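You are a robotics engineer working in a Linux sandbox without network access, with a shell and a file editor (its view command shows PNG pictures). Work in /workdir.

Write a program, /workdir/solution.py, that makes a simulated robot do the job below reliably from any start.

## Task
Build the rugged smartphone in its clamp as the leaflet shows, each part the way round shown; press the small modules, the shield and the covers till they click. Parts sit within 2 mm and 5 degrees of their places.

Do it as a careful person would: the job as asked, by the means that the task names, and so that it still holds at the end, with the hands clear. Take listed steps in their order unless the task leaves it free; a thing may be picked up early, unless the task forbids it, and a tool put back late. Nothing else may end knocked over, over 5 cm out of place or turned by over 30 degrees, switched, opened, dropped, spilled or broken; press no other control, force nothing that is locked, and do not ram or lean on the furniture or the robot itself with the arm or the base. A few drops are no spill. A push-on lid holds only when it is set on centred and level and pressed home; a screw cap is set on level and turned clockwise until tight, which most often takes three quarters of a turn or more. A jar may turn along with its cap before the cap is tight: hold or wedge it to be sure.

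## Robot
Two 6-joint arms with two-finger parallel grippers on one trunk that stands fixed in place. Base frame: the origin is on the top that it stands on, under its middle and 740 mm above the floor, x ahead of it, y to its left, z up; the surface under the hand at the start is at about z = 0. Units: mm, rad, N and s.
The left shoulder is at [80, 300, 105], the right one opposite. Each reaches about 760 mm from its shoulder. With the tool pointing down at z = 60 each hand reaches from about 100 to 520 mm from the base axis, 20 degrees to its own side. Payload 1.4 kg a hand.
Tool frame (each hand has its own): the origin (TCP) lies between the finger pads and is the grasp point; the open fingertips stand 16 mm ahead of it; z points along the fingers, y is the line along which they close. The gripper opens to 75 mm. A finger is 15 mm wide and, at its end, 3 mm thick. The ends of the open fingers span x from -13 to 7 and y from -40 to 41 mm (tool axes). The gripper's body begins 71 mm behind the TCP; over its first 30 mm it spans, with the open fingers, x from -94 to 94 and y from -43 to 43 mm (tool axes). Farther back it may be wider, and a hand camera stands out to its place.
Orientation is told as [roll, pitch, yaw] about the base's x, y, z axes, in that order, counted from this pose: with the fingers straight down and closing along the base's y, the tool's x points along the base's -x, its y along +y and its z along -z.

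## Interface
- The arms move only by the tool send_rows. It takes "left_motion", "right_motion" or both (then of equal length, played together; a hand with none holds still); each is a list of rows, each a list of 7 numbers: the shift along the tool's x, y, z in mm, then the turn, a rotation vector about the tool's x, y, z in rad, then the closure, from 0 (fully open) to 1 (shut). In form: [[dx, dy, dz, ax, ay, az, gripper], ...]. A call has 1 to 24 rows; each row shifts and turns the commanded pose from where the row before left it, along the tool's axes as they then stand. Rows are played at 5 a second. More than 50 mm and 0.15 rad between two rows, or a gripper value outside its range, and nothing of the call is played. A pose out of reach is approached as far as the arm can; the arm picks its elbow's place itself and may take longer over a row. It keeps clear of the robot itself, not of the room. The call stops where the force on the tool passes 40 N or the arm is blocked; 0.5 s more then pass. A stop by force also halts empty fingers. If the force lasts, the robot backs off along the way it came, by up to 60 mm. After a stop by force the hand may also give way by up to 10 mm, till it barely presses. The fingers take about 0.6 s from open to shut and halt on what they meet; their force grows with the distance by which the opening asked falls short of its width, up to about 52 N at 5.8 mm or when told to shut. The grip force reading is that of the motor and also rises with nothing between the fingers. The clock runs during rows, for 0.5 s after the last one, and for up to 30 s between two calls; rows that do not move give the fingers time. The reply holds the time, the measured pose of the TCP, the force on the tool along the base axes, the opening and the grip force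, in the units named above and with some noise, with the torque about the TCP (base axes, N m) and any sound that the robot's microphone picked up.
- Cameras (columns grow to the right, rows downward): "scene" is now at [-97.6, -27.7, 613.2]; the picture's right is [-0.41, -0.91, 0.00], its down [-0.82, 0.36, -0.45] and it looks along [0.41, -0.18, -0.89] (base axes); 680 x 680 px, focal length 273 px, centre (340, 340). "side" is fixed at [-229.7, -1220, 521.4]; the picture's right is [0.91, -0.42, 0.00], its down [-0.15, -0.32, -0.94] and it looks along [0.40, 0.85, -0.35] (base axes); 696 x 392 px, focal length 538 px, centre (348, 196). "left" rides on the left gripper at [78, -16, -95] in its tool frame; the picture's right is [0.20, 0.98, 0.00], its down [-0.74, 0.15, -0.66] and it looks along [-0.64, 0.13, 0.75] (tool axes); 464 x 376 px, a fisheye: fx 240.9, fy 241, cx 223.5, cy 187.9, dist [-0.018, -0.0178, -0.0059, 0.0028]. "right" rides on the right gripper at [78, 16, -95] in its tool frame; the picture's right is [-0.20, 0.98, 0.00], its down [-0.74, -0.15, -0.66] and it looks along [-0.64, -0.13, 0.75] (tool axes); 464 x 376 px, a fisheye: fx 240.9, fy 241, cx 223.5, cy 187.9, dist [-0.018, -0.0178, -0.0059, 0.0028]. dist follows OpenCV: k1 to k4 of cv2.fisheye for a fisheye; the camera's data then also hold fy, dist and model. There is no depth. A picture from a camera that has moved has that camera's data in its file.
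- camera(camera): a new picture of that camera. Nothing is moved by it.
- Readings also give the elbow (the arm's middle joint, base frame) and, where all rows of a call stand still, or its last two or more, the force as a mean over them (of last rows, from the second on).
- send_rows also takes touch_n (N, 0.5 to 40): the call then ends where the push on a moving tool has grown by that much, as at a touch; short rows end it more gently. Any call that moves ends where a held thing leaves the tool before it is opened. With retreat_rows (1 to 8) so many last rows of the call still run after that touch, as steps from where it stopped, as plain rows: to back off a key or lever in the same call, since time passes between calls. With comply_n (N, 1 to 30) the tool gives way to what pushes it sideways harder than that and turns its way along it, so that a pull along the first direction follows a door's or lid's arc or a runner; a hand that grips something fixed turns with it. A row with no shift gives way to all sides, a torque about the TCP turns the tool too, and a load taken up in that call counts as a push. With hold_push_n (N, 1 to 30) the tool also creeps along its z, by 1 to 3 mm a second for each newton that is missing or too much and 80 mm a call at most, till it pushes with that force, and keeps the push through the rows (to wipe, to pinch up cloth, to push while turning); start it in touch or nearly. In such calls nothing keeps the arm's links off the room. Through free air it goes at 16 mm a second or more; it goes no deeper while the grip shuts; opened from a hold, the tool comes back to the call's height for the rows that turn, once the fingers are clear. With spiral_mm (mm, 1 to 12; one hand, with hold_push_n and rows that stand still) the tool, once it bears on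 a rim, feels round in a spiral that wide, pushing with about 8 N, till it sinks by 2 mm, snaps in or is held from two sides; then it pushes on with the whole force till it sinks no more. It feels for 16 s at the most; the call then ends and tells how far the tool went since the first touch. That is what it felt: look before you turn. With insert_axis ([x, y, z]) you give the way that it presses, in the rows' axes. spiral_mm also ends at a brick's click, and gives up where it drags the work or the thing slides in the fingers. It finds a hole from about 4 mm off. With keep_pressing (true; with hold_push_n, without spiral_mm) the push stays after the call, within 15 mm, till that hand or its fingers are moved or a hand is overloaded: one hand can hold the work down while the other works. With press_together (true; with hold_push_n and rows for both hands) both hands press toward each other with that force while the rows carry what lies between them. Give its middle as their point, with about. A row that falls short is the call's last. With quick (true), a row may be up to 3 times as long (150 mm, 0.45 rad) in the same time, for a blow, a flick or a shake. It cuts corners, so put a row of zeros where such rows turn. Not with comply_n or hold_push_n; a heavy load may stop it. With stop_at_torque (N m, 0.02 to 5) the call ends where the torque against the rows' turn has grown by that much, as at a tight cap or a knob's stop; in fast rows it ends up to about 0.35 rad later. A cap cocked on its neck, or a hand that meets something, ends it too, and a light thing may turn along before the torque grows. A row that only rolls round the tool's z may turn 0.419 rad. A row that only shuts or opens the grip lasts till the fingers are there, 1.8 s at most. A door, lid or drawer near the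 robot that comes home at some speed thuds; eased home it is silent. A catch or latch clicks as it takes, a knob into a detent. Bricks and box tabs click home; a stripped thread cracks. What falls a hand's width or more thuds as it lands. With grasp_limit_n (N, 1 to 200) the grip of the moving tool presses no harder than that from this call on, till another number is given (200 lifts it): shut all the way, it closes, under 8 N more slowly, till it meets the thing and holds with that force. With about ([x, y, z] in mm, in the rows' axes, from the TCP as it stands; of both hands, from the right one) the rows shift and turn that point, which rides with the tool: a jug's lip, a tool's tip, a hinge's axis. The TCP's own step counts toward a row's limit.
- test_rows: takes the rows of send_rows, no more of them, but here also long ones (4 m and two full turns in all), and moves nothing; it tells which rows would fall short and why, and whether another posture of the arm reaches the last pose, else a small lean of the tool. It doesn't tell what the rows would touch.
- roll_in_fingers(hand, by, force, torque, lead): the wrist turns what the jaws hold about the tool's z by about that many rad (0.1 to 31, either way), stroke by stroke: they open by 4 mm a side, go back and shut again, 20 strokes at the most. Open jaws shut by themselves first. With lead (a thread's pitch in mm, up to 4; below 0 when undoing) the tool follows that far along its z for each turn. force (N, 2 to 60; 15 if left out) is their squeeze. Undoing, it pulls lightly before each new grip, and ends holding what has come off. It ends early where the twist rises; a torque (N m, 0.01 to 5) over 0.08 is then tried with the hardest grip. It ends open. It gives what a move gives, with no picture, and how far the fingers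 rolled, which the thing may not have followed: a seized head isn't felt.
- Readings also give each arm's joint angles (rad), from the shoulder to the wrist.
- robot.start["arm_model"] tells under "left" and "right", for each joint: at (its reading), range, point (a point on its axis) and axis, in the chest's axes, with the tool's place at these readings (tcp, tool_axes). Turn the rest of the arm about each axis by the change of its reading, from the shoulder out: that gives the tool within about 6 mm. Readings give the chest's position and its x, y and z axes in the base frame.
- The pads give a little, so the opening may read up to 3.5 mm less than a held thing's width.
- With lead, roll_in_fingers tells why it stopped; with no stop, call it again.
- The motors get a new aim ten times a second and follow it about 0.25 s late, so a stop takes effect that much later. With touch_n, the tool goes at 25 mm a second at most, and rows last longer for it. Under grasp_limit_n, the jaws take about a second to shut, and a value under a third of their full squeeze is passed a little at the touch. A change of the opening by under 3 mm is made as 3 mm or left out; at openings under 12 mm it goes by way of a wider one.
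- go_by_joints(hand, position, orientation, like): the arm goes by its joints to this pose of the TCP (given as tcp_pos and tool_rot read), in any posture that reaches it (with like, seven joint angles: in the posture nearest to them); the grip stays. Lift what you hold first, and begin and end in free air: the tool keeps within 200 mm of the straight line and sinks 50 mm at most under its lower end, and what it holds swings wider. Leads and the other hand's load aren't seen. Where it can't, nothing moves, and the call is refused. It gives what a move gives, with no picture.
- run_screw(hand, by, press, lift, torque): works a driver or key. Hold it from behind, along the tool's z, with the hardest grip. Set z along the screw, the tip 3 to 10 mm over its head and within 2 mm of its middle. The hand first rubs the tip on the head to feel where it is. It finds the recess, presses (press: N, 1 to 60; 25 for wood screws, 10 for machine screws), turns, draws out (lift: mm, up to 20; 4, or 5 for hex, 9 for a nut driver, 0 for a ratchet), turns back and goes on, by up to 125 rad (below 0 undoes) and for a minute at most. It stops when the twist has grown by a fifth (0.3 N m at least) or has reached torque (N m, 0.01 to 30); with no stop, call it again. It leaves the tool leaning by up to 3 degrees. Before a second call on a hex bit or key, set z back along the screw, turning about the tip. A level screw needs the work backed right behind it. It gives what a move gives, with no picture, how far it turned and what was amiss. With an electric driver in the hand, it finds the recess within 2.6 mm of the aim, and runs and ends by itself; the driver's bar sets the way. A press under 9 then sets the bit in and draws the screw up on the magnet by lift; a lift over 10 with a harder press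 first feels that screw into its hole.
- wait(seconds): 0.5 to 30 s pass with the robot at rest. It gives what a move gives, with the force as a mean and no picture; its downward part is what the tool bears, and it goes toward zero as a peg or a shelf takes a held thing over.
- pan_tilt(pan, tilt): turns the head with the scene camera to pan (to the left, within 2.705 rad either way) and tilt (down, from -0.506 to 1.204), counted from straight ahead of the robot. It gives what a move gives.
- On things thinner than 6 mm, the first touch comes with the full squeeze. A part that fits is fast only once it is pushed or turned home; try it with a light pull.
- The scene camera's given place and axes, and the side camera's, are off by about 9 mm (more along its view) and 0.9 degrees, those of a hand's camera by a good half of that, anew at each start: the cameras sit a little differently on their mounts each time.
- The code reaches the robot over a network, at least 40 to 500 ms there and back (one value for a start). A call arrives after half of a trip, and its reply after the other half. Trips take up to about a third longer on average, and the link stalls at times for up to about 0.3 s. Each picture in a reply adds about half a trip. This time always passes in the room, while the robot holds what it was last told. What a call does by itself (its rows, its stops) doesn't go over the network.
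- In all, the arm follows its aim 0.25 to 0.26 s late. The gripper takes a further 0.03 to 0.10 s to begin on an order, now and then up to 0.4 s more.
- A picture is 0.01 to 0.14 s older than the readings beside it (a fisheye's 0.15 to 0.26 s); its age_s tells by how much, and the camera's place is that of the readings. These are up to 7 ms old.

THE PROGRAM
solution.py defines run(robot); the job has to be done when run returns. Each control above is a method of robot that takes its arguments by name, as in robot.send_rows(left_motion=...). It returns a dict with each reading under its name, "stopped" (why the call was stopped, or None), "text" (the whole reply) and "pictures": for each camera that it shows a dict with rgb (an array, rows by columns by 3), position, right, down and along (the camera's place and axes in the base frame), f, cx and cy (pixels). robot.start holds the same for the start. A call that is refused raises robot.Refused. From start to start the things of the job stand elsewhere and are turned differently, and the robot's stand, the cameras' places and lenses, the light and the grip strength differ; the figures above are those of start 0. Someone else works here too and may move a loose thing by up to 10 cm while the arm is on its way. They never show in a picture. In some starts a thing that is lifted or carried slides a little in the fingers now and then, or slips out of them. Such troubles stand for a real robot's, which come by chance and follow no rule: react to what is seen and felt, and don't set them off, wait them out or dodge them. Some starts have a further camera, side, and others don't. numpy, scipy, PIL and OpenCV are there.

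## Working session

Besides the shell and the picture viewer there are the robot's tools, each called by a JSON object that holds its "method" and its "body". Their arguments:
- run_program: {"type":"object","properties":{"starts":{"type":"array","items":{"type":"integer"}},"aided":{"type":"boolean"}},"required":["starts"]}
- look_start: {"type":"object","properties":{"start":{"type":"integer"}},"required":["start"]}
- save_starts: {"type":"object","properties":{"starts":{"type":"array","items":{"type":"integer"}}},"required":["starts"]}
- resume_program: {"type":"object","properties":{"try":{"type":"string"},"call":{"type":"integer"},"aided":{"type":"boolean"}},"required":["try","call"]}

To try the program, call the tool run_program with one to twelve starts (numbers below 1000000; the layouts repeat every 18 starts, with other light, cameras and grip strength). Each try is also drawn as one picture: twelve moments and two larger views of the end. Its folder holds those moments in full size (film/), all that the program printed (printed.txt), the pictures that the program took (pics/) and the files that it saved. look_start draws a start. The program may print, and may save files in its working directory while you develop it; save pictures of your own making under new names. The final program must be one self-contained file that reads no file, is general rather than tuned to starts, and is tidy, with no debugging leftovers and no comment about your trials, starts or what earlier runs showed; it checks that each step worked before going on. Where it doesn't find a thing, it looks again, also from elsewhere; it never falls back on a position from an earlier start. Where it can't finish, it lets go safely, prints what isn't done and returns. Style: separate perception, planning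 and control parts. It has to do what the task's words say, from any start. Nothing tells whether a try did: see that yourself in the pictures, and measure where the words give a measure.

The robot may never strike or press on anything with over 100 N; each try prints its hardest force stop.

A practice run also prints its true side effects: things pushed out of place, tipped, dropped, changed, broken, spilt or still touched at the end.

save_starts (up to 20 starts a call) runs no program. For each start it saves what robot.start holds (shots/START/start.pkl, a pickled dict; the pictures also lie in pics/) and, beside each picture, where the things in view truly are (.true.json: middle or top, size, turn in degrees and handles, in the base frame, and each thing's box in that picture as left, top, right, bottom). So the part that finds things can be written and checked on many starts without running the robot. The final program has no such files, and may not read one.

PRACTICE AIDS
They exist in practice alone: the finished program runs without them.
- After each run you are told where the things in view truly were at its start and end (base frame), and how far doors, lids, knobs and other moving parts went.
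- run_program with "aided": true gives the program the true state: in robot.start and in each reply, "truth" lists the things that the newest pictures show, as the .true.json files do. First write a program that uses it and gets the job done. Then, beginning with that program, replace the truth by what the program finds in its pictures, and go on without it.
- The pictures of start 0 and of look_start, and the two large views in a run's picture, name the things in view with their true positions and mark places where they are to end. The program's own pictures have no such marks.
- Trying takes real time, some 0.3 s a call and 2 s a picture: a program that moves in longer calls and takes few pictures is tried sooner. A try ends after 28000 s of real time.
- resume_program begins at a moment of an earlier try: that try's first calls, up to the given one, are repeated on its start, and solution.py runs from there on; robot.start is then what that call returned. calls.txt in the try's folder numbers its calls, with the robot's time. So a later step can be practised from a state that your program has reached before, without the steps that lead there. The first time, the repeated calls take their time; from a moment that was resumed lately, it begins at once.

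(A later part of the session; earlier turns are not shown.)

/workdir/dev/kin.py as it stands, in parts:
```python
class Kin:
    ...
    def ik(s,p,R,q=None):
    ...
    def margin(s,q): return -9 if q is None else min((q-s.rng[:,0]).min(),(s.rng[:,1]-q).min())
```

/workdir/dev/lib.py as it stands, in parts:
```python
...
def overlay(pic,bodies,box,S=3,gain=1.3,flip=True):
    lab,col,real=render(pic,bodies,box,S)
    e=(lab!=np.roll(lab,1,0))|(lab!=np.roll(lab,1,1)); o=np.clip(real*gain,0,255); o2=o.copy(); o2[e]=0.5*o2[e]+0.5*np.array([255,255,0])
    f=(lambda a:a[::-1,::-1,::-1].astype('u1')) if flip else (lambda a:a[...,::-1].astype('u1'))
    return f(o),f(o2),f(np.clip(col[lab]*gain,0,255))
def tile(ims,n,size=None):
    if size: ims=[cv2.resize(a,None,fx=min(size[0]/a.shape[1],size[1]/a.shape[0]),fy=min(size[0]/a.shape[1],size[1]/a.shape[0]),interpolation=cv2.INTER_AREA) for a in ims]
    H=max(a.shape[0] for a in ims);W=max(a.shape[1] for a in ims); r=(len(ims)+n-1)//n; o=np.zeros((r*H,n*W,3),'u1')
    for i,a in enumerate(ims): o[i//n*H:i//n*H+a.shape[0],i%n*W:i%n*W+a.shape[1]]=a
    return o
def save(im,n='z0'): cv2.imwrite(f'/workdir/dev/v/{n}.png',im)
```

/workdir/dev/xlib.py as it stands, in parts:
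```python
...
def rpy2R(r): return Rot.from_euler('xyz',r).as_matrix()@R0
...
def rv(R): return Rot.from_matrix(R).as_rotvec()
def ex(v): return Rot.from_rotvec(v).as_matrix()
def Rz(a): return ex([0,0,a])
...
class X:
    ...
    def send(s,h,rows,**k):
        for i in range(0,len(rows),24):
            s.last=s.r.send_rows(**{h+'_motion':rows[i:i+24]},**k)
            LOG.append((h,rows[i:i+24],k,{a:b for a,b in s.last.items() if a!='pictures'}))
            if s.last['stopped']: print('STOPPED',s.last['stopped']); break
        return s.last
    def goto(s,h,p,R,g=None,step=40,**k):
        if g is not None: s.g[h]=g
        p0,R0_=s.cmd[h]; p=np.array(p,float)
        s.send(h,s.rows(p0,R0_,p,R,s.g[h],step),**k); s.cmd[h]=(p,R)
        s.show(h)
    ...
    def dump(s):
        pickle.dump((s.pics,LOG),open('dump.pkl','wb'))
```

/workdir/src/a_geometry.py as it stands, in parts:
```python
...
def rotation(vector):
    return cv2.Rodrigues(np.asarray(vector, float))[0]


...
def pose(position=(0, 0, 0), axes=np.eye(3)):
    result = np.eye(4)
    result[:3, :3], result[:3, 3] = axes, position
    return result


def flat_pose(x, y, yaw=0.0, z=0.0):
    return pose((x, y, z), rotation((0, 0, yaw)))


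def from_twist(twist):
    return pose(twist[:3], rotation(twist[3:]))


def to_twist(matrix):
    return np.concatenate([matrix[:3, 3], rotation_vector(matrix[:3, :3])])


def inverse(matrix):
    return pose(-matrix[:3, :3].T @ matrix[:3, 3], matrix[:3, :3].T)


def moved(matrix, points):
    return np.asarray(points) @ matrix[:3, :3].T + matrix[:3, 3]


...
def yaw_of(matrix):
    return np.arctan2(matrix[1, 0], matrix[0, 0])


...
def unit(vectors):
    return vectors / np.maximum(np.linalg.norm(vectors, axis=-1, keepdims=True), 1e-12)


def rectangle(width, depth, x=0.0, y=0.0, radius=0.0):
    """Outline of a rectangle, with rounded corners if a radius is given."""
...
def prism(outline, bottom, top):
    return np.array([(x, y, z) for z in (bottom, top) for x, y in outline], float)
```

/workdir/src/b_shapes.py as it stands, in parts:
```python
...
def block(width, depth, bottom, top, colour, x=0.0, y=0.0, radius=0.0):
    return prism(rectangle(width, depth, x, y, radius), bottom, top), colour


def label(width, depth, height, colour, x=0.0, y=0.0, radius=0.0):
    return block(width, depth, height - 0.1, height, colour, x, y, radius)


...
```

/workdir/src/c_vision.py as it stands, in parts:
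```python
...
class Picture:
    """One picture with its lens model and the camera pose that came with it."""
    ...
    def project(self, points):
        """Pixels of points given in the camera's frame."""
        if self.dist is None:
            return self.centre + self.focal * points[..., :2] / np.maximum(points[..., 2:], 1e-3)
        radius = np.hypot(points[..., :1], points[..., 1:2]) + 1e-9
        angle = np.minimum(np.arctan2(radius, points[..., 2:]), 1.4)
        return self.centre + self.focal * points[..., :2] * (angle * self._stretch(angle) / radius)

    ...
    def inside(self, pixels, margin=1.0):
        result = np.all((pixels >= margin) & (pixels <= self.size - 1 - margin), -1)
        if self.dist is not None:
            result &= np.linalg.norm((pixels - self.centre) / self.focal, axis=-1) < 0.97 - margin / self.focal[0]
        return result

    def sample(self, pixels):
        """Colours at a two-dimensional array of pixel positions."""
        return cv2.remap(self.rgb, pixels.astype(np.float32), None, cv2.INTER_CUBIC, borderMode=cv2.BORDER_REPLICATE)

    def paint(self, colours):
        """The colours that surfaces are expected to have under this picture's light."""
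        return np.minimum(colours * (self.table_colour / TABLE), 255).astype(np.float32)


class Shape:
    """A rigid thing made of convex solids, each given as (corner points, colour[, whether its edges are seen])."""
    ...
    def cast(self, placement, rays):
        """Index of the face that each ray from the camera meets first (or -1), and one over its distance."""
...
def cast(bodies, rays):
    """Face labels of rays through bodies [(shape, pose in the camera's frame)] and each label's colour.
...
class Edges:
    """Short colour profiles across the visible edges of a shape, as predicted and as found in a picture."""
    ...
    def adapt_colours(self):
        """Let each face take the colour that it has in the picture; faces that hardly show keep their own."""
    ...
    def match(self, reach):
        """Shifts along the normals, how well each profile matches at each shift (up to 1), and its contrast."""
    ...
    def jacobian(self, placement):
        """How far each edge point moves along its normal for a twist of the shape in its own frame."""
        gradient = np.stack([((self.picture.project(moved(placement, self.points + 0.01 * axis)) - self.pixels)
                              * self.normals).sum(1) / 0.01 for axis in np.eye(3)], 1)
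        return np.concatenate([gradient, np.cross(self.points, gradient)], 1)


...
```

View /workdir/dev/v/z0.png

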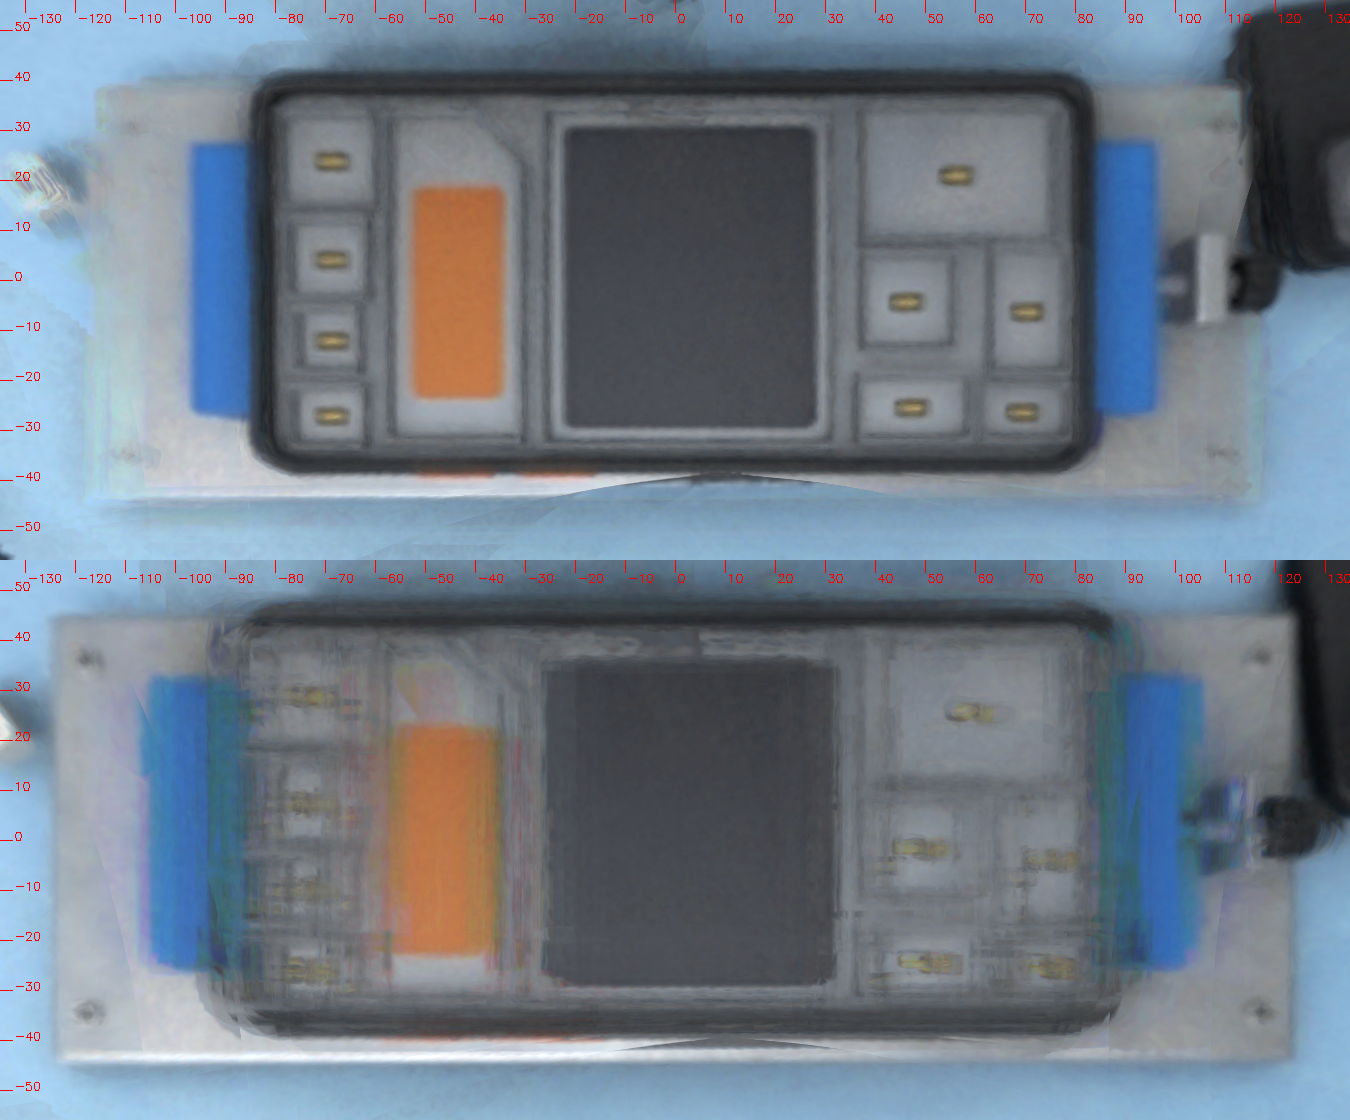

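```bash
cd /workdir; cat > dev/shapes.py <<'E'
POCK={'large black camera':(-68,23,16,16),'gold camera':(-68,3.5,13,13),'small teal camera':(-68,-12.5,10,10),'white earpiece':(-68,-27.5,12,9),
'loudspeaker':(56,20,36,24),'yellow card reader':(46,-5,16,16),'blue charging module':(70,-7,13,22),'silver buzzer':(47,-26,20,10),'red headphone jack':(69,-27,15,8)}
PH=dict(F=19,pw=248,pd=86,pz=5.5,jx=96,jd=54,jz=17.5,bw=164,bd=78,br=8,rz=22,rt=2.5,b0=8,cw=18,cd=42,cx=-43,cy=-3,tw=50,td=60,tx=3,ty=0,kw=6.5,kd=3.2,gw=5,gd=1.4,kz=0.3,sx=117,sy=36,cl=0.5,wt=1.2,wz=1.6)
def ring(outer,inner,z0,z1,col):
    return [(prism([outer[i-1],outer[i],inner[i],inner[i-1]],z0,z1),col) for i in range(len(outer))]
def phone(p,walls=True):
    globals().update({'_'+k:v for k,v in p.items()})
    S=[block(_pw,_pd,0,_pz,(150,150,152))]
    S+=[block(14,_jd,_pz,_jz,(42,88,158),s*(_jx-7)) for s in (1,-1)]
    S+=[block(_bw-2*_rt,_bd-2*_rt,_b0,_F,(108,110,116),radius=_br-_rt)+(False,)]
    S+=ring(rectangle(_bw,_bd,radius=_br),rectangle(_bw-2*_rt,_bd-2*_rt,radius=_br-_rt),_b0,_rz,(40,41,44))
    S+=[label(_cw,_cd,_F+0.1,(152,92,50),_cx,_cy,1.5),label(_tw,_td,_F+0.1,(57,59,65),_tx,_ty,1.5)]
    for i,(n,(x,y,w,d)) in enumerate(POCK.items()):
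        x=x+p.get(f'x{i}',0);y=y+p.get(f'y{i}',0)
        S+=[label(_kw,_kd,_F+_kz,(45,45,45),x,y),label(_gw,_gd,_F+_kz+.1,(190,165,90),x,y)]
        if walls: S+=[s+(walls>1,) for s in ring(rectangle(w+2*_cl+2*_wt,d+2*_cl+2*_wt,x,y),rectangle(w+2*_cl,d+2*_cl,x,y),_F,_F+_wz,(95,97,102))]
    return S
E
cat > dev/e4.py <<'E'
def top_view(pic,T,xs,ys,z):
    X,Y=np.meshgrid(xs,ys); px=pic.project(moved(inverse(T),np.stack([X,Y,X*0+z],-1)))
    return pic.sample(px),pic.inside(px)
def find_phone(pic):
    xs=np.arange(100,600,2.5); ys=np.arange(-450,450,2.5); im,ok=top_view(pic,pic.pose,xs,ys,17)
    pic.table_colour=np.median(im[ok],0); sh=Shape(phone(PH,0)); best=(-1,)
    g=np.arange(-130,131,2.5); X,Y=np.meshgrid(g,g); rays=unit(np.stack([X,Y,X*0-3000],-1))
    for yaw in np.arange(-110,-70,4)*DEG:
        lab,col=cast([(sh,flat_pose(0,0,yaw,-3017))],rays); t=cv2.GaussianBlur(pic.paint(col)[lab],(0,0),0.8)[:,25:-25]
        r=cv2.matchTemplate(im,t,cv2.TM_CCOEFF_NORMED); v,u=np.unravel_index(r.argmax(),r.shape)
        if r.max()>best[0]: best=(r.max(),flat_pose(xs[u+52-25],ys[v+52],yaw))
    return best
def run(robot):
    x=X(robot); rng=np.random.default_rng(0)
    sc,P=find_phone(Picture(robot.start['pictures']['scene'])); c=P[:3,3]; print(sc,c)
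    x.show=lambda h:None
    for h,sg in (('right',-1),('left',1)):
        k=Kin(robot.start,h)
        def go(p,R,**kw):
            p0,Ra=x.cmd[h]; w=rv(Ra.T@R)
            for f in (1,.25,.5,.75):
                if k.margin(k.ik(p0+(np.array(p)-p0)*f,Ra@ex(w*f)))<0.04: return False
            x.goto(h,p,R,**kw); return True
        go([330,sg*290,100],rpy2R([0,0,0]))
        for g in (0,0.33,0.6,0.75,0.87,1,0):
            x.g[h]=g; x.send(h,[[0]*6+[g]]); x.send(h,[[0]*6+[g]]); x.cam(h,'finger')
        n=0
        while n<26:
            far=n>=14
            tgt=c+[rng.uniform(-200,40),sg*rng.uniform(-50,260),0] if far else c+[rng.uniform(-40,40),rng.uniform(-70,70),0]
            tgt[2]=rng.uniform(50,130) if far else rng.uniform(52,75)
            if np.hypot(*tgt[:2])<190 or np.hypot(tgt[0]-60,tgt[1]-sg*300)<170: continue
            yaw=np.arctan2(*(c-tgt)[1::-1])+rng.uniform(-.4,.4) if far else rng.uniform(-2.3,2.3)
            R=Rz(yaw)@rpy2R([rng.uniform(-.15,.15),rng.uniform(-.45,.2),0])
            cam=tgt+R@[100,0,-95]
            if cam[0]>c[0]+110 or np.hypot(*cam[:2])<140: continue
            if go(tgt,R): x.send(h,[[0]*7]); x.cam(h,'phone'); n+=1
        go([300,sg*250,110],rpy2R([0,0,sg*-0.3])); go([330,sg*290,110],rpy2R([0,0,0]))
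    pickle.dump((P,robot.start),open('start.pkl','wb'))
    x.dump()
E
cat src/[a-c]_*.py dev/shapes.py dev/xlib.py dev/kin.py dev/e4.py > solution.py; python3 -c "
exec(open('solution.py').read())
import time
for s in range(18):
    t=time.time();sc,P=find_phone(Picture(pickle.load(open(f'shots/{s}/start.pkl','rb'))['pictures']['scene'])); print(s,round(sc,2),P[:2,3],round(yaw_of(P)/DEG),end='; ')
print(time.time()-t)
"
```

```text
0 0.69 [260.  -77.5] -90; 1 0.71 [282.5   5. ] -90; 2 0.65 [382.5  45. ] -90; 3 0.72 [350.  65.] -90; 4 0.69 [367.5 -45. ] -90; 5 0.73 [325.  95.] -90; 6 0.68 [330.   12.5] -90; 7 0.73 [ 332.5 -195. ] -90; 8 0.67 [320. -50.] -94; 9 0.68 [ 377.5 -102.5] -94; 10 0.66 [375. 150.] -90; 11 0.57 [387.5  52.5] -90; 12 0.59 [380. -40.] -94; 13 0.74 [320.   -2.5] -90; 14 0.65 [337.5  65. ] -90; 15 0.66 [387.5  52.5] -90; 16 0.65 [365. -45.] -90; 17 0.74 [367.5  70. ] -90; 0.10437560081481934
```

{"method": "run_program", "body": {"starts": [1,6,13,17], "aided": true}}

```text
start 1: the program ran to its end; ended at 214 s after 205 calls; force stops 0; side effects: none; picture: runs/006_start1/film.png
truly, at the start (base frame, mm): green main board middle [128.0, 168.0, 4.0], turned 86.0 degrees; silver battery middle [303.0, 325.0, 5.0], turned 86.0 degrees; large black camera middle [377.0, 208.0, 4.0], turned -62.0 degrees; gold camera middle [219.0, 167.0, 4.0], turned 7.0 degrees; small teal camera middle [385.0, 63.0, 4.0], turned 86.0 degrees; white earpiece middle [298.0, 137.0, 4.0], turned 38.0 degrees; loudspeaker middle [179.0, 75.0, 4.0], turned 15.0 degrees; blue charging module middle [272.0, -253.0, 4.0], turned -155.0 degrees; yellow card reader middle [220.0, -312.0, 3.0], turned -167.0 degrees; silver buzzer middle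 [170.0, -59.0, 3.0], turned 61.0 degrees; red headphone jack middle [359.0, 23.0, 4.0], turned 16.0 degrees; black camera cover middle [311.0, -165.0, 7.0], turned 8.0 degrees; grey speaker cover middle [324.0, -372.0, 7.0], turned 87.0 degrees; orange battery door middle [187.0, -231.0, 7.0], turned 131.0 degrees; copper shield middle [199.0, 293.0, 3.0], turned 34.0 degrees; leaflet middle [524.0, 0.0, 133.0], turned -90.0 degrees
truly, at the end (base frame, mm): green main board middle [128.0, 168.0, 4.0], turned 86.0 degrees; silver battery middle [303.0, 325.0, 5.0], turned 86.0 degrees; large black camera middle [377.0, 208.0, 4.0], turned -62.0 degrees; gold camera middle [219.0, 167.0, 4.0], turned 7.0 degrees; small teal camera middle [385.0, 63.0, 4.0], turned 86.0 degrees; white earpiece middle [298.0, 137.0, 4.0], turned 38.0 degrees; loudspeaker middle [179.0, 75.0, 4.0], turned 15.0 degrees; blue charging module middle [272.0, -253.0, 4.0], turned -155.0 degrees; yellow card reader middle [220.0, -312.0, 3.0], turned -167.0 degrees; silver buzzer middle [170.0, -59.0, 3.0], turned 61.0 degrees; red headphone jack middle [359.0, 23.0, 4.0], turned 16.0 degrees; black camera cover middle [311.0, -165.0, 7.0], turned 8.0 degrees; grey speaker cover middle [324.0, -372.0, 7.0], turned 87.0 degrees; orange battery door middle [187.0, -231.0, 7.0], turned 131.0 degrees; copper shield middle [199.0, 293.0, 3.0], turned 34.0 degrees; leaflet middle [524.0, 0.0, 133.0], turned -90.0 degrees
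0.70840037 [282.5   5.    0. ]

start 6: the program ran to its end; ended at 267 s after 205 calls; force stops 0; side effects: none; picture: runs/006_start6/film.png
truly, at the start (base frame, mm): green main board middle [232.0, 315.0, 4.0], turned -167.0 degrees; silver battery middle [352.0, 315.0, 5.0], turned -125.0 degrees; large black camera middle [481.0, 213.0, 4.0], turned 89.0 degrees; gold camera middle [144.0, 19.0, 4.0], turned 41.0 degrees; small teal camera middle [516.0, 274.0, 4.0], turned 113.0 degrees; white earpiece middle [234.0, 384.0, 4.0], turned 19.0 degrees; loudspeaker middle [97.0, -185.0, 4.0], turned -16.0 degrees; blue charging module middle [382.0, -113.0, 4.0], turned 99.0 degrees; yellow card reader middle [178.0, -171.0, 3.0], turned -137.0 degrees; silver buzzer middle [225.0, 181.0, 3.0], turned -137.0 degrees; red headphone jack middle [385.0, 227.0, 4.0], turned 63.0 degrees; black camera cover middle [352.0, -277.0, 7.0], turned -178.0 degrees; grey speaker cover middle [128.0, -81.0, 7.0], turned -104.0 degrees; orange battery door middle [252.0, -395.0, 7.0], turned 121.0 degrees; copper shield middle [409.0, -42.0, 3.0], turned -91.0 degrees; leaflet middle [549.0, -58.0, 133.0], turned -88.0 degrees
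truly, at the end (base frame, mm): green main board middle [232.0, 315.0, 4.0], turned -167.0 degrees; silver battery middle [352.0, 315.0, 5.0], turned -125.0 degrees; large black camera middle [481.0, 213.0, 4.0], turned 89.0 degrees; gold camera middle [144.0, 19.0, 4.0], turned 41.0 degrees; small teal camera middle [516.0, 274.0, 4.0], turned 113.0 degrees; white earpiece middle [234.0, 384.0, 4.0], turned 19.0 degrees; loudspeaker middle [97.0, -185.0, 4.0], turned -16.0 degrees; blue charging module middle [382.0, -113.0, 4.0], turned 99.0 degrees; yellow card reader middle [178.0, -171.0, 3.0], turned -137.0 degrees; silver buzzer middle [225.0, 181.0, 3.0], turned -137.0 degrees; red headphone jack middle [385.0, 227.0, 4.0], turned 63.0 degrees; black camera cover middle [352.0, -277.0, 7.0], turned -178.0 degrees; grey speaker cover middle [128.0, -81.0, 7.0], turned -104.0 degrees; orange battery door middle [252.0, -395.0, 7.0], turned 121.0 degrees; copper shield middle [409.0, -42.0, 3.0], turned -91.0 degrees; leaflet middle [549.0, -58.0, 133.0], turned -88.0 degrees
0.68153405 [330.   12.5   0. ]

start 13: the program ran to its end; ended at 238 s after 204 calls; force stops 0; side effects: none; picture: runs/006_start13/film.png
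truly, at the start (base frame, mm): green main board middle [233.0, -7.0, 4.0], turned 169.0 degrees; silver battery middle [395.0, 163.0, 5.0], turned 17.0 degrees; large black camera middle [58.0, 63.0, 4.0], turned 116.0 degrees; gold camera middle [239.0, -90.0, 4.0], turned -76.0 degrees; small teal camera middle [152.0, -76.0, 4.0], turned -82.0 degrees; white earpiece middle [424.0, 77.0, 4.0], turned 46.0 degrees; loudspeaker middle [193.0, -365.0, 4.0], turned -139.0 degrees; blue charging module middle [209.0, -139.0, 4.0], turned 25.0 degrees; yellow card reader middle [236.0, -271.0, 3.0], turned -159.0 degrees; silver buzzer middle [432.0, -28.0, 3.0], turned -5.0 degrees; red headphone jack middle [78.0, -166.0, 4.0], turned 164.0 degrees; black camera cover middle [366.0, -213.0, 7.0], turned -42.0 degrees; grey speaker cover middle [323.0, -403.0, 7.0], turned 106.0 degrees; orange battery door middle [454.0, -367.0, 7.0], turned -122.0 degrees; copper shield middle [404.0, 271.0, 3.0], turned -7.0 degrees; leaflet middle [564.0, 28.0, 133.0], turned -91.0 degrees
truly, at the end (base frame, mm): green main board middle [233.0, -7.0, 4.0], turned 169.0 degrees; silver battery middle [395.0, 163.0, 5.0], turned 17.0 degrees; large black camera middle [58.0, 63.0, 4.0], turned 116.0 degrees; gold camera middle [239.0, -90.0, 4.0], turned -76.0 degrees; small teal camera middle [152.0, -76.0, 4.0], turned -82.0 degrees; white earpiece middle [424.0, 77.0, 4.0], turned 46.0 degrees; loudspeaker middle [193.0, -365.0, 4.0], turned -139.0 degrees; blue charging module middle [209.0, -139.0, 4.0], turned 25.0 degrees; yellow card reader middle [236.0, -271.0, 3.0], turned -159.0 degrees; silver buzzer middle [432.0, -28.0, 3.0], turned -5.0 degrees; red headphone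 jack middle [78.0, -166.0, 4.0], turned 164.0 degrees; black camera cover middle [366.0, -213.0, 7.0], turned -42.0 degrees; grey speaker cover middle [323.0, -403.0, 7.0], turned 106.0 degrees; orange battery door middle [454.0, -367.0, 7.0], turned -122.0 degrees; copper shield middle [404.0, 271.0, 3.0], turned -7.0 degrees; leaflet middle [564.0, 28.0, 133.0], turned -91.0 degrees
0.74173105 [320.   -2.5   0. ]

start 17: the program ran to its end; ended at 231 s after 204 calls; force stops 0; side effects: none; picture: runs/006_start17/film.png
truly, at the start (base frame, mm): green main board middle [294.0, 186.0, 4.0], turned -144.0 degrees; silver battery middle [197.0, 377.0, 5.0], turned 135.0 degrees; large black camera middle [424.0, 209.0, 4.0], turned 70.0 degrees; gold camera middle [384.0, 270.0, 4.0], turned 137.0 degrees; small teal camera middle [464.0, -54.0, 4.0], turned 178.0 degrees; white earpiece middle [468.0, 77.0, 4.0], turned 102.0 degrees; loudspeaker middle [377.0, -149.0, 4.0], turned 5.0 degrees; blue charging module middle [207.0, 194.0, 4.0], turned -18.0 degrees; yellow card reader middle [382.0, -103.0, 3.0], turned -45.0 degrees; silver buzzer middle [461.0, -246.0, 3.0], turned -5.0 degrees; red headphone jack middle [294.0, -33.0, 4.0], turned -58.0 degrees; black camera cover middle [253.0, -321.0, 7.0], turned -63.0 degrees; grey speaker cover middle [254.0, -118.0, 7.0], turned -109.0 degrees; orange battery door middle [387.0, -316.0, 7.0], turned 26.0 degrees; copper shield middle [412.0, 371.0, 3.0], turned -81.0 degrees; leaflet middle [592.0, 59.0, 133.0], turned -88.0 degrees
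truly, at the end (base frame, mm): green main board middle [294.0, 186.0, 4.0], turned -144.0 degrees; silver battery middle [197.0, 377.0, 5.0], turned 135.0 degrees; large black camera middle [424.0, 209.0, 4.0], turned 70.0 degrees; gold camera middle [384.0, 270.0, 4.0], turned 137.0 degrees; small teal camera middle [464.0, -54.0, 4.0], turned 178.0 degrees; white earpiece middle [468.0, 77.0, 4.0], turned 102.0 degrees; loudspeaker middle [377.0, -149.0, 4.0], turned 5.0 degrees; blue charging module middle [207.0, 194.0, 4.0], turned -18.0 degrees; yellow card reader middle [382.0, -103.0, 3.0], turned -45.0 degrees; silver buzzer middle [461.0, -246.0, 3.0], turned -5.0 degrees; red headphone jack middle [294.0, -33.0, 4.0], turned -58.0 degrees; black camera cover middle [253.0, -321.0, 7.0], turned -63.0 degrees; grey speaker cover middle [254.0, -118.0, 7.0], turned -109.0 degrees; orange battery door middle [387.0, -316.0, 7.0], turned 26.0 degrees; copper shield middle [412.0, 371.0, 3.0], turned -81.0 degrees; leaflet middle [592.0, 59.0, 133.0], turned -88.0 degrees
0.74280715 [367.5  70.    0. ]
```

```bash
cd /workdir; cat > dev/t.py <<'E'
exec(open('dev/lib.py').read())
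p,L=pickle.load(open('runs/006_start6/dump.pkl','rb'))
F=[(h,r['pictures'][h],l) for t,h,r,l in p if t=='finger']
print([(h,l[h+'_finger_gap'],l[h+'_grip_force']) for h,c,l in F])
g=lambda a:(255*(a/255.)**0.55).astype('u1')
ims=[cv2.resize(g(F[i][1]['rgb'][125:376,30:420,::-1]),None,fx=1.8,fy=1.8,interpolation=cv2.INTER_CUBIC) for i in (0,7)]
ims2=[cv2.resize(g(F[i][1]['rgb'][135:250,165:282,::-1]),None,fx=3,fy=3,interpolation=cv2.INTER_CUBIC) for i in (2,3,4,5,9,10,11,12)]
save(np.vstack([tile(ims,2),tile(ims2,4)]))
E
python3 dev/t.py
```

```text
[('right', 75.0, 0.1), ('right', 50.0, 0.0), ('right', 30.0, 0.1), ('right', 19.0, 0.0), ('right', 10.0, 0.1), ('right', 0.0, 42.6), ('right', 75.0, 0.2), ('left', 75.0, 0.1), ('left', 50.0, 0.1), ('left', 30.0, 0.1), ('left', 19.0, 0.0), ('left', 10.0, 0.0), ('left', 0.0, 42.8), ('left', 74.8, 0.2)]
```

View /workdir/dev/v/z0.png

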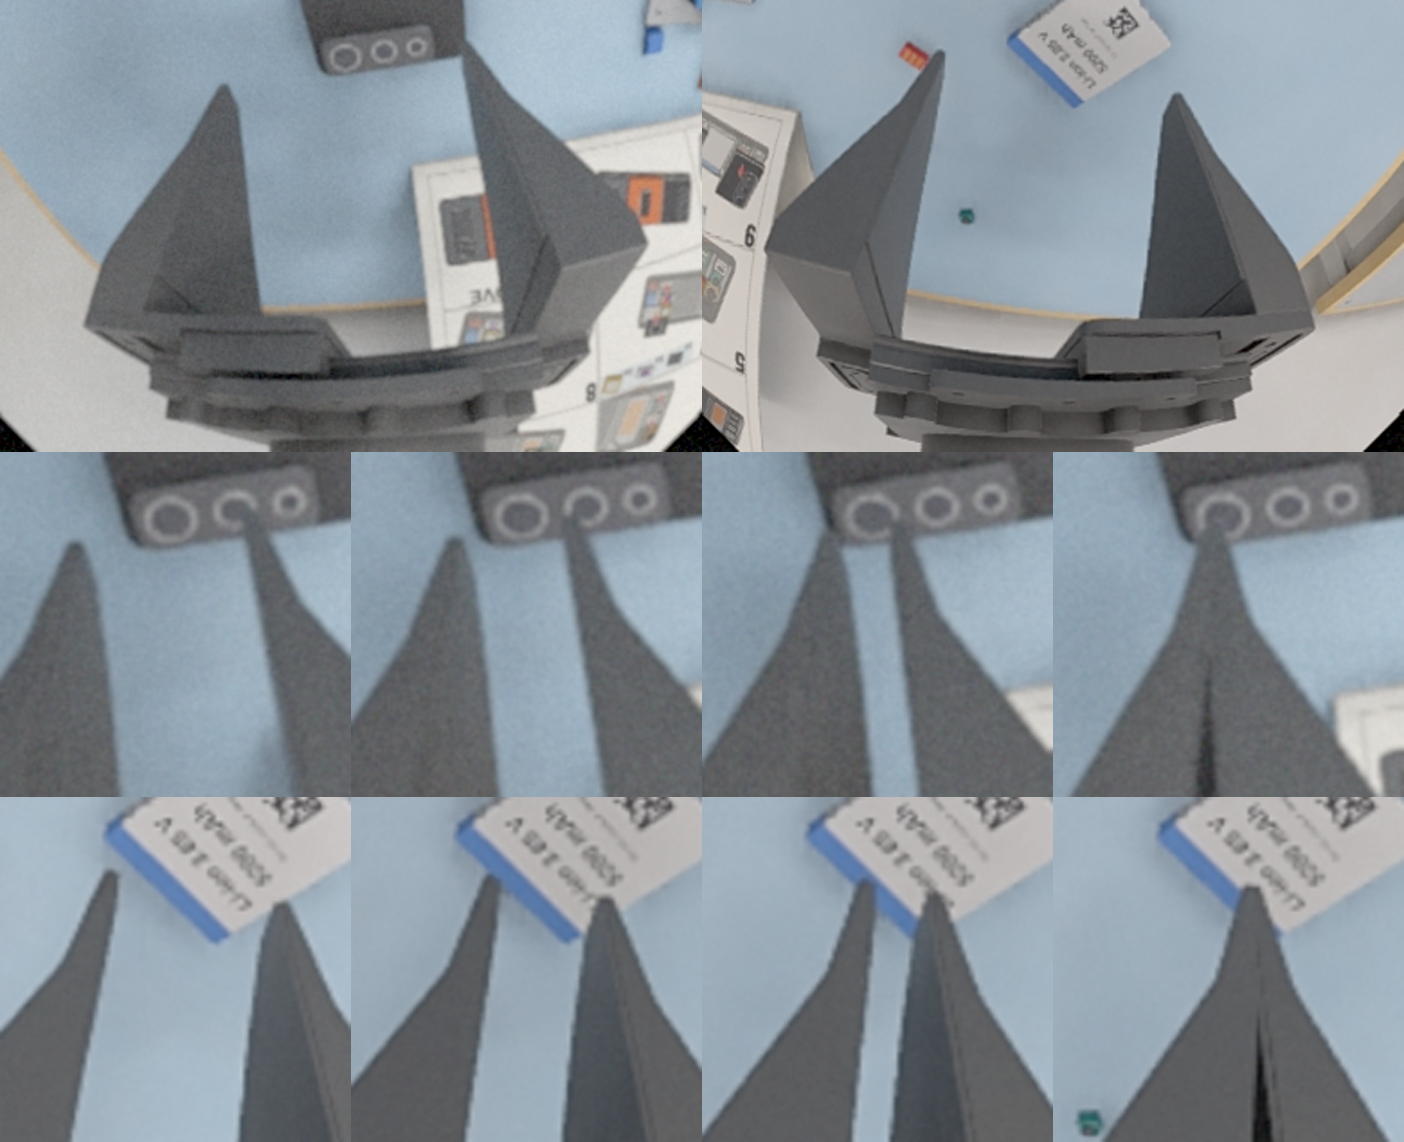

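```bash
cd /workdir; cat > dev/sfit.py <<'E'
def targets(ed,reach,width):
    shifts,score,contrast=ed.match(reach+1)
    strength=contrast**2/(contrast**2+12.**2)
    l,m,r=score[:,:-2],score[:,1:-1],score[:,2:]; pk=(m>=l)&(m>r)&(m>0.3)
    pl=shifts[1:-1]+STEP*np.where(pk,0.5*(l-r)/np.minimum(l+r-2*m,-1e-6),0)
    sh=np.where(pk,m**4,0)*np.exp(-0.5*(pl/width)**2); tot=sh.sum(1)
    return (sh*pl).sum(1)/(tot+1e-9),strength*tot/(tot+0.15)*min(ed.spacing,4)/1.44
def shape_fit(build,P,free,views,poses,spread,widths,limit=600,psig=3.0,P0=None,verbose=True):
    """views: (pic,group,arg,others); poses: {group:T_cam_obj}"""
    P=dict(P); P0=dict(P0 or P); G=list(poses); T0=dict(poses); poses=dict(poses); n=len(free)
    for width in widths:
        H=np.zeros((n+6*len(G),)*2); g=np.zeros(len(H)); cache={}; rs=[]
        for pic,grp,arg,others in views:
            if arg not in cache:
                sh=Shape(build(P,arg)); D=[]
                for k in free:
                    q=dict(P); q[k]+=0.01; D.append((np.concatenate([s[0] for s in build(q,arg)])-sh.corners)/0.01)
                ix=np.linalg.norm(sh.edges[:,:,None]-sh.corners[None,None],axis=3).argmin(2)
                cache[arg]=(sh,np.array(D).reshape(n,len(sh.corners),3),ix)
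            sh,D,ix=cache[arg]; T=poses[grp]
            ed=Edges(pic,sh,T,others,limit)
            if len(ed.points)<12: continue
            if width<=1.5: ed.adapt_colours()
            t,w=targets(ed,max(1.5,2*width),width); J=ed.jacobian(T)
            a=sh.edges[:,0]; d=sh.edges[:,1]-a; v=ed.points[:,None]-a; al=np.clip((v*d).sum(2)/(d*d).sum(1),0,1)
            e=np.linalg.norm(v-al[...,None]*d,axis=2).argmin(1); al=al[np.arange(len(e)),e][None,:,None]
            Jp=np.einsum('pnc,nc->np',D[:,ix[e,0]]*(1-al)+D[:,ix[e,1]]*al,J[:,:3])
            idx=np.r_[np.arange(n),n+6*G.index(grp)+np.arange(6)]; A=np.c_[Jp,J]
            H[np.ix_(idx,idx)]+=A.T@(A*w[:,None]); g[idx]+=A.T@(w*t); rs.append((np.sqrt((w*t*t).sum()/w.sum()),w.sum()))
        H[range(n),range(n)]+=1/psig**2; g[:n]-=np.array([P[k]-P0[k] for k in free])/psig**2
        for i,grp in enumerate(G):
            s=slice(n+6*i,n+6*i+6); S=spread[grp] if isinstance(spread,dict) else spread
            W=np.linalg.inv(np.diag(np.square(S)) if np.ndim(S)==1 else S); H[s,s]+=W; g[s]-=W@to_twist(inverse(T0[grp])@poses[grp])
        x=np.linalg.solve(H,g)
        for i,k in enumerate(free): P[k]+=x[i]
        for i,grp in enumerate(G): poses[grp]=poses[grp]@from_twist(x[n+6*i:n+6*i+6])
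    sd=np.sqrt(np.diag(np.linalg.inv(H)))
    if verbose: print('rms %.3f'%np.mean(rs,0)[0],' '.join(f'{k}={P[k]:.2f}({sd[i]:.2f})' for i,k in enumerate(free)))
    return P,poses
def tool_pose(last,h): 
    r=last[h+'_tool_rot']; return pose(last[h+'_tcp_pos'],rotation([0,0,r[2]])@rotation([0,r[1],0])@rotation([r[0],0,0])@DOWN)
def table_colour(pic):
    a=pic.rgb[::4,::4].reshape(-1,3); r=(a+1)/(a[:,1:2]+1); m=(r[:,0]<0.92)&(r[:,0]>0.6)&(r[:,2]>1.04)&(r[:,2]<1.45)&(a[:,1]>60)
    return np.median(a[m],0) if m.sum()>50 else TABLE.copy()
def mkpic(d):
    p=Picture(d); p.table_colour=table_colour(p); return p
E
cat >> dev/shapes.py <<'E'
FI=dict(x0=0,z0=16,w0=2.0,o0=2.0,t0=1.8,z1=0,w1=6,o1=5,t1=4,z2=-52,w2=17,o2=17,t2=24,i0=0,i2=0.5,za=15,wa=2.5)
def fingers(p,gap,base=False):
    S=[]
    for s in (1,-1):
        def sec(z,w,o,t,i): return [(p['x0']+a*w,s*(gap/2+i),z) for a in (1,-1)]+[(p['x0']+a*o,s*(gap/2+t),z) for a in (1,-1)]
        f=(p['z1']-p['z0'])/(p['z2']-p['z0'])
        a=sec(p['z0'],p['w0'],p['o0'],p['t0'],p['i0']); b=sec(p['z1'],p['w1'],p['o1'],p['t1'],p['i0']+f*(p['i2']-p['i0'])); c=sec(p['z2'],p['w2'],p['o2'],p['t2'],p['i2'])
        S+=[(np.array(a+b,float),(52,54,56)),(np.array(b+c,float),(52,54,56))]
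    return S
E
cat > dev/t.py <<'E'
exec(open('dev/lib.py').read());exec(open('dev/shapes.py').read());exec(open('dev/sfit.py').read())
views=[];poses={}
for s in (1,6,13,17):
    p,L=pickle.load(open(f'runs/006_start{s}/dump.pkl','rb'))
    for t,h,r,l in p:
        if t=='finger':
            pic=mkpic(r['pictures'][h]); views.append((pic,(s,h),round(l[h+'_finger_gap']),())); poses[(s,h)]=inverse(pic.pose)@tool_pose(l,h)
for k,T in list(poses.items())[:3]: print(k,inverse(T)[:3,3],inverse(T)[:3,:3].T.round(4).tolist())
ims=[]
for i in (0,3,7,12,14,21,28,35,42):
    pic,g,gap,_=views[i]; ims.append(overlay(pic,[(Shape(fingers(FI,gap)),poses[g])],(20,120,440,340),1,2,False)[1])
save(tile(ims,3))
pickle.dump((views,poses),open('dev/fing.pkl','wb'))
E
python3 dev/t.py
```

```text
(1, 'right') [ 78.88  15.98 -95.54] [[-0.2024, 0.9793, 0.0004], [-0.7387, -0.1524, -0.6566], [-0.6429, -0.1332, 0.7543]]
(1, 'left') [ 77.76 -16.55 -95.21] [[0.2038, 0.979, -0.0003], [-0.7378, 0.1534, -0.6573], [-0.6435, 0.1342, 0.7536]]
(6, 'right') [ 79.3   15.39 -96.05] [[-0.2033, 0.9791, 0.0001], [-0.7394, -0.1535, -0.6555], [-0.6418, -0.1334, 0.7552]]
```

View /workdir/dev/v/z0.png

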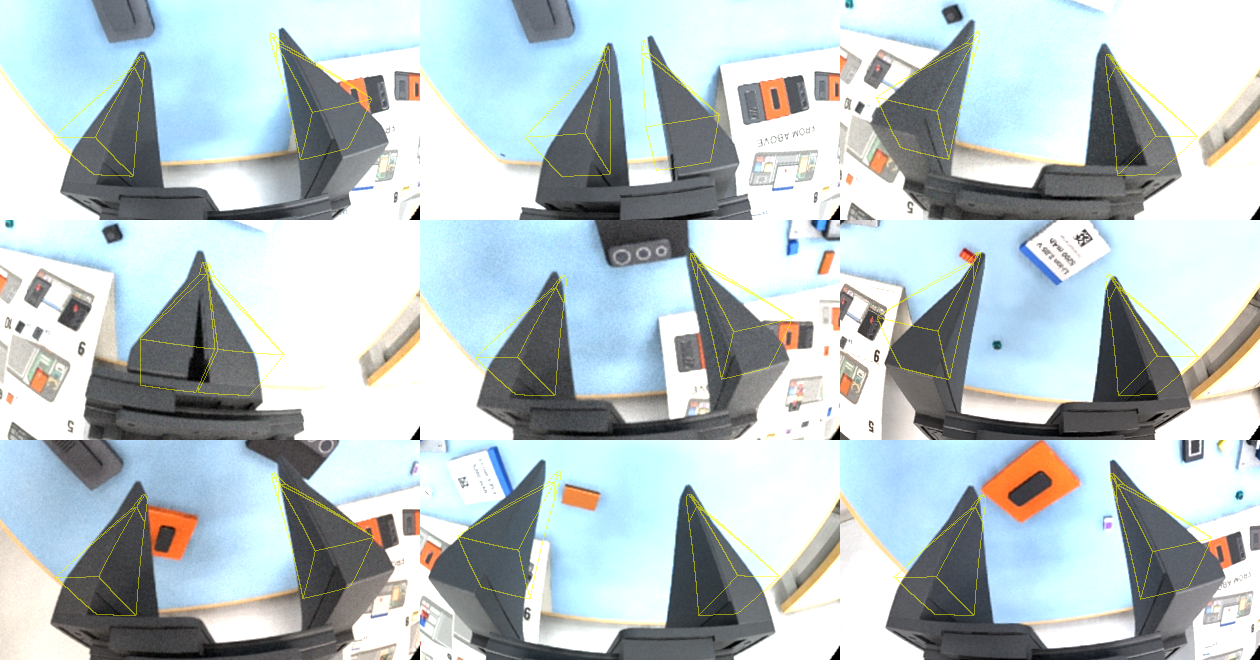

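```bash
cd /workdir; cat > dev/t.py <<'E'
exec(open('dev/lib.py').read());exec(open('dev/shapes.py').read());exec(open('dev/sfit.py').read())
views,poses=pickle.load(open('dev/fing.pkl','rb'))
views=[v for v in views if v[2]>5]
P=dict(FI,z2=-56,w2=23,o2=23,t2=20,t1=3.5,w1=7,o1=7,z0=17)
T0=dict(poses); SP=[4,4,4,.01,.01,.01]
P,poses=shape_fit(fingers,P,[],views,poses,SP,[8,6,4,3])
free=['x0','z0','w0','o0','t0','z1','w1','o1','t1','w2','o2','t2','i0','i2']
P,poses=shape_fit(fingers,P,free,views,poses,SP,[4,3,3,2,2,1.5,1.5,1,1,1,.7,.7,.5,.5],psig=3)
for k in poses: 
    d=inverse(poses[k])@T0[k]; print(k,inverse(poses[k])[:3,3],to_twist(d)[3:]/DEG)
ims=[]
for i in (0,3,7,12,14,21,28,35,42):
    pic,g,gap,_=views[i]; ims.append(overlay(pic,[(Shape(fingers(P,gap)),poses[g])],(20,120,440,340),1,2,False)[1])
ims2=[]
for i in (2,4,8,10,20,22,32,34):
    pic,g,gap,_=views[i]; ims2.append(overlay(pic,[(Shape(fingers(P,gap)),poses[g])],(183,140,262,215),4,2,False)[1][:,:315])
save(np.vstack([tile(ims,3),tile(ims2,4)])); pickle.dump((P,poses),open('dev/fing2.pkl','wb'))
E
time python3 dev/t.py
```

```text
rms 2.384 
rms 0.452 x0=-0.35(1.28) z0=12.38(0.08) w0=5.04(0.10) o0=6.94(0.11) t0=2.41(0.04) z1=-2.34(0.05) w1=14.03(0.05) o1=7.81(0.11) t1=5.97(0.07) w2=38.40(0.09) o2=22.90(0.09) t2=26.39(0.04) i0=-0.07(0.02) i2=2.35(0.02)
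(1, 'right') [100.45  12.29 -71.52] [  0.09 -14.54   0.22]
(1, 'left') [103.19 -13.05 -78.72] [  0.08 -14.88  -0.21]
(6, 'right') [104.61  16.4  -73.56] [ -0.56 -15.66  -0.49]
(6, 'left') [107.32 -19.45 -74.31] [  0.4 -15.3  -0. ]
(13, 'right') [ 95.59  12.55 -74.72] [ -0.03 -15.09   0.18]
(13, 'left') [ 94.2  -10.77 -69.75] [ -0.31 -15.05  -0.1 ]
(17, 'right') [ 96.14  14.91 -71.93] [ -0.56 -15.21  -0.3 ]
(17, 'left') [101.5  -10.9  -71.53] [ -0.25 -14.41   0.59]
real	0m15.341s
user	0m15.650s
sys	0m0.236s
```

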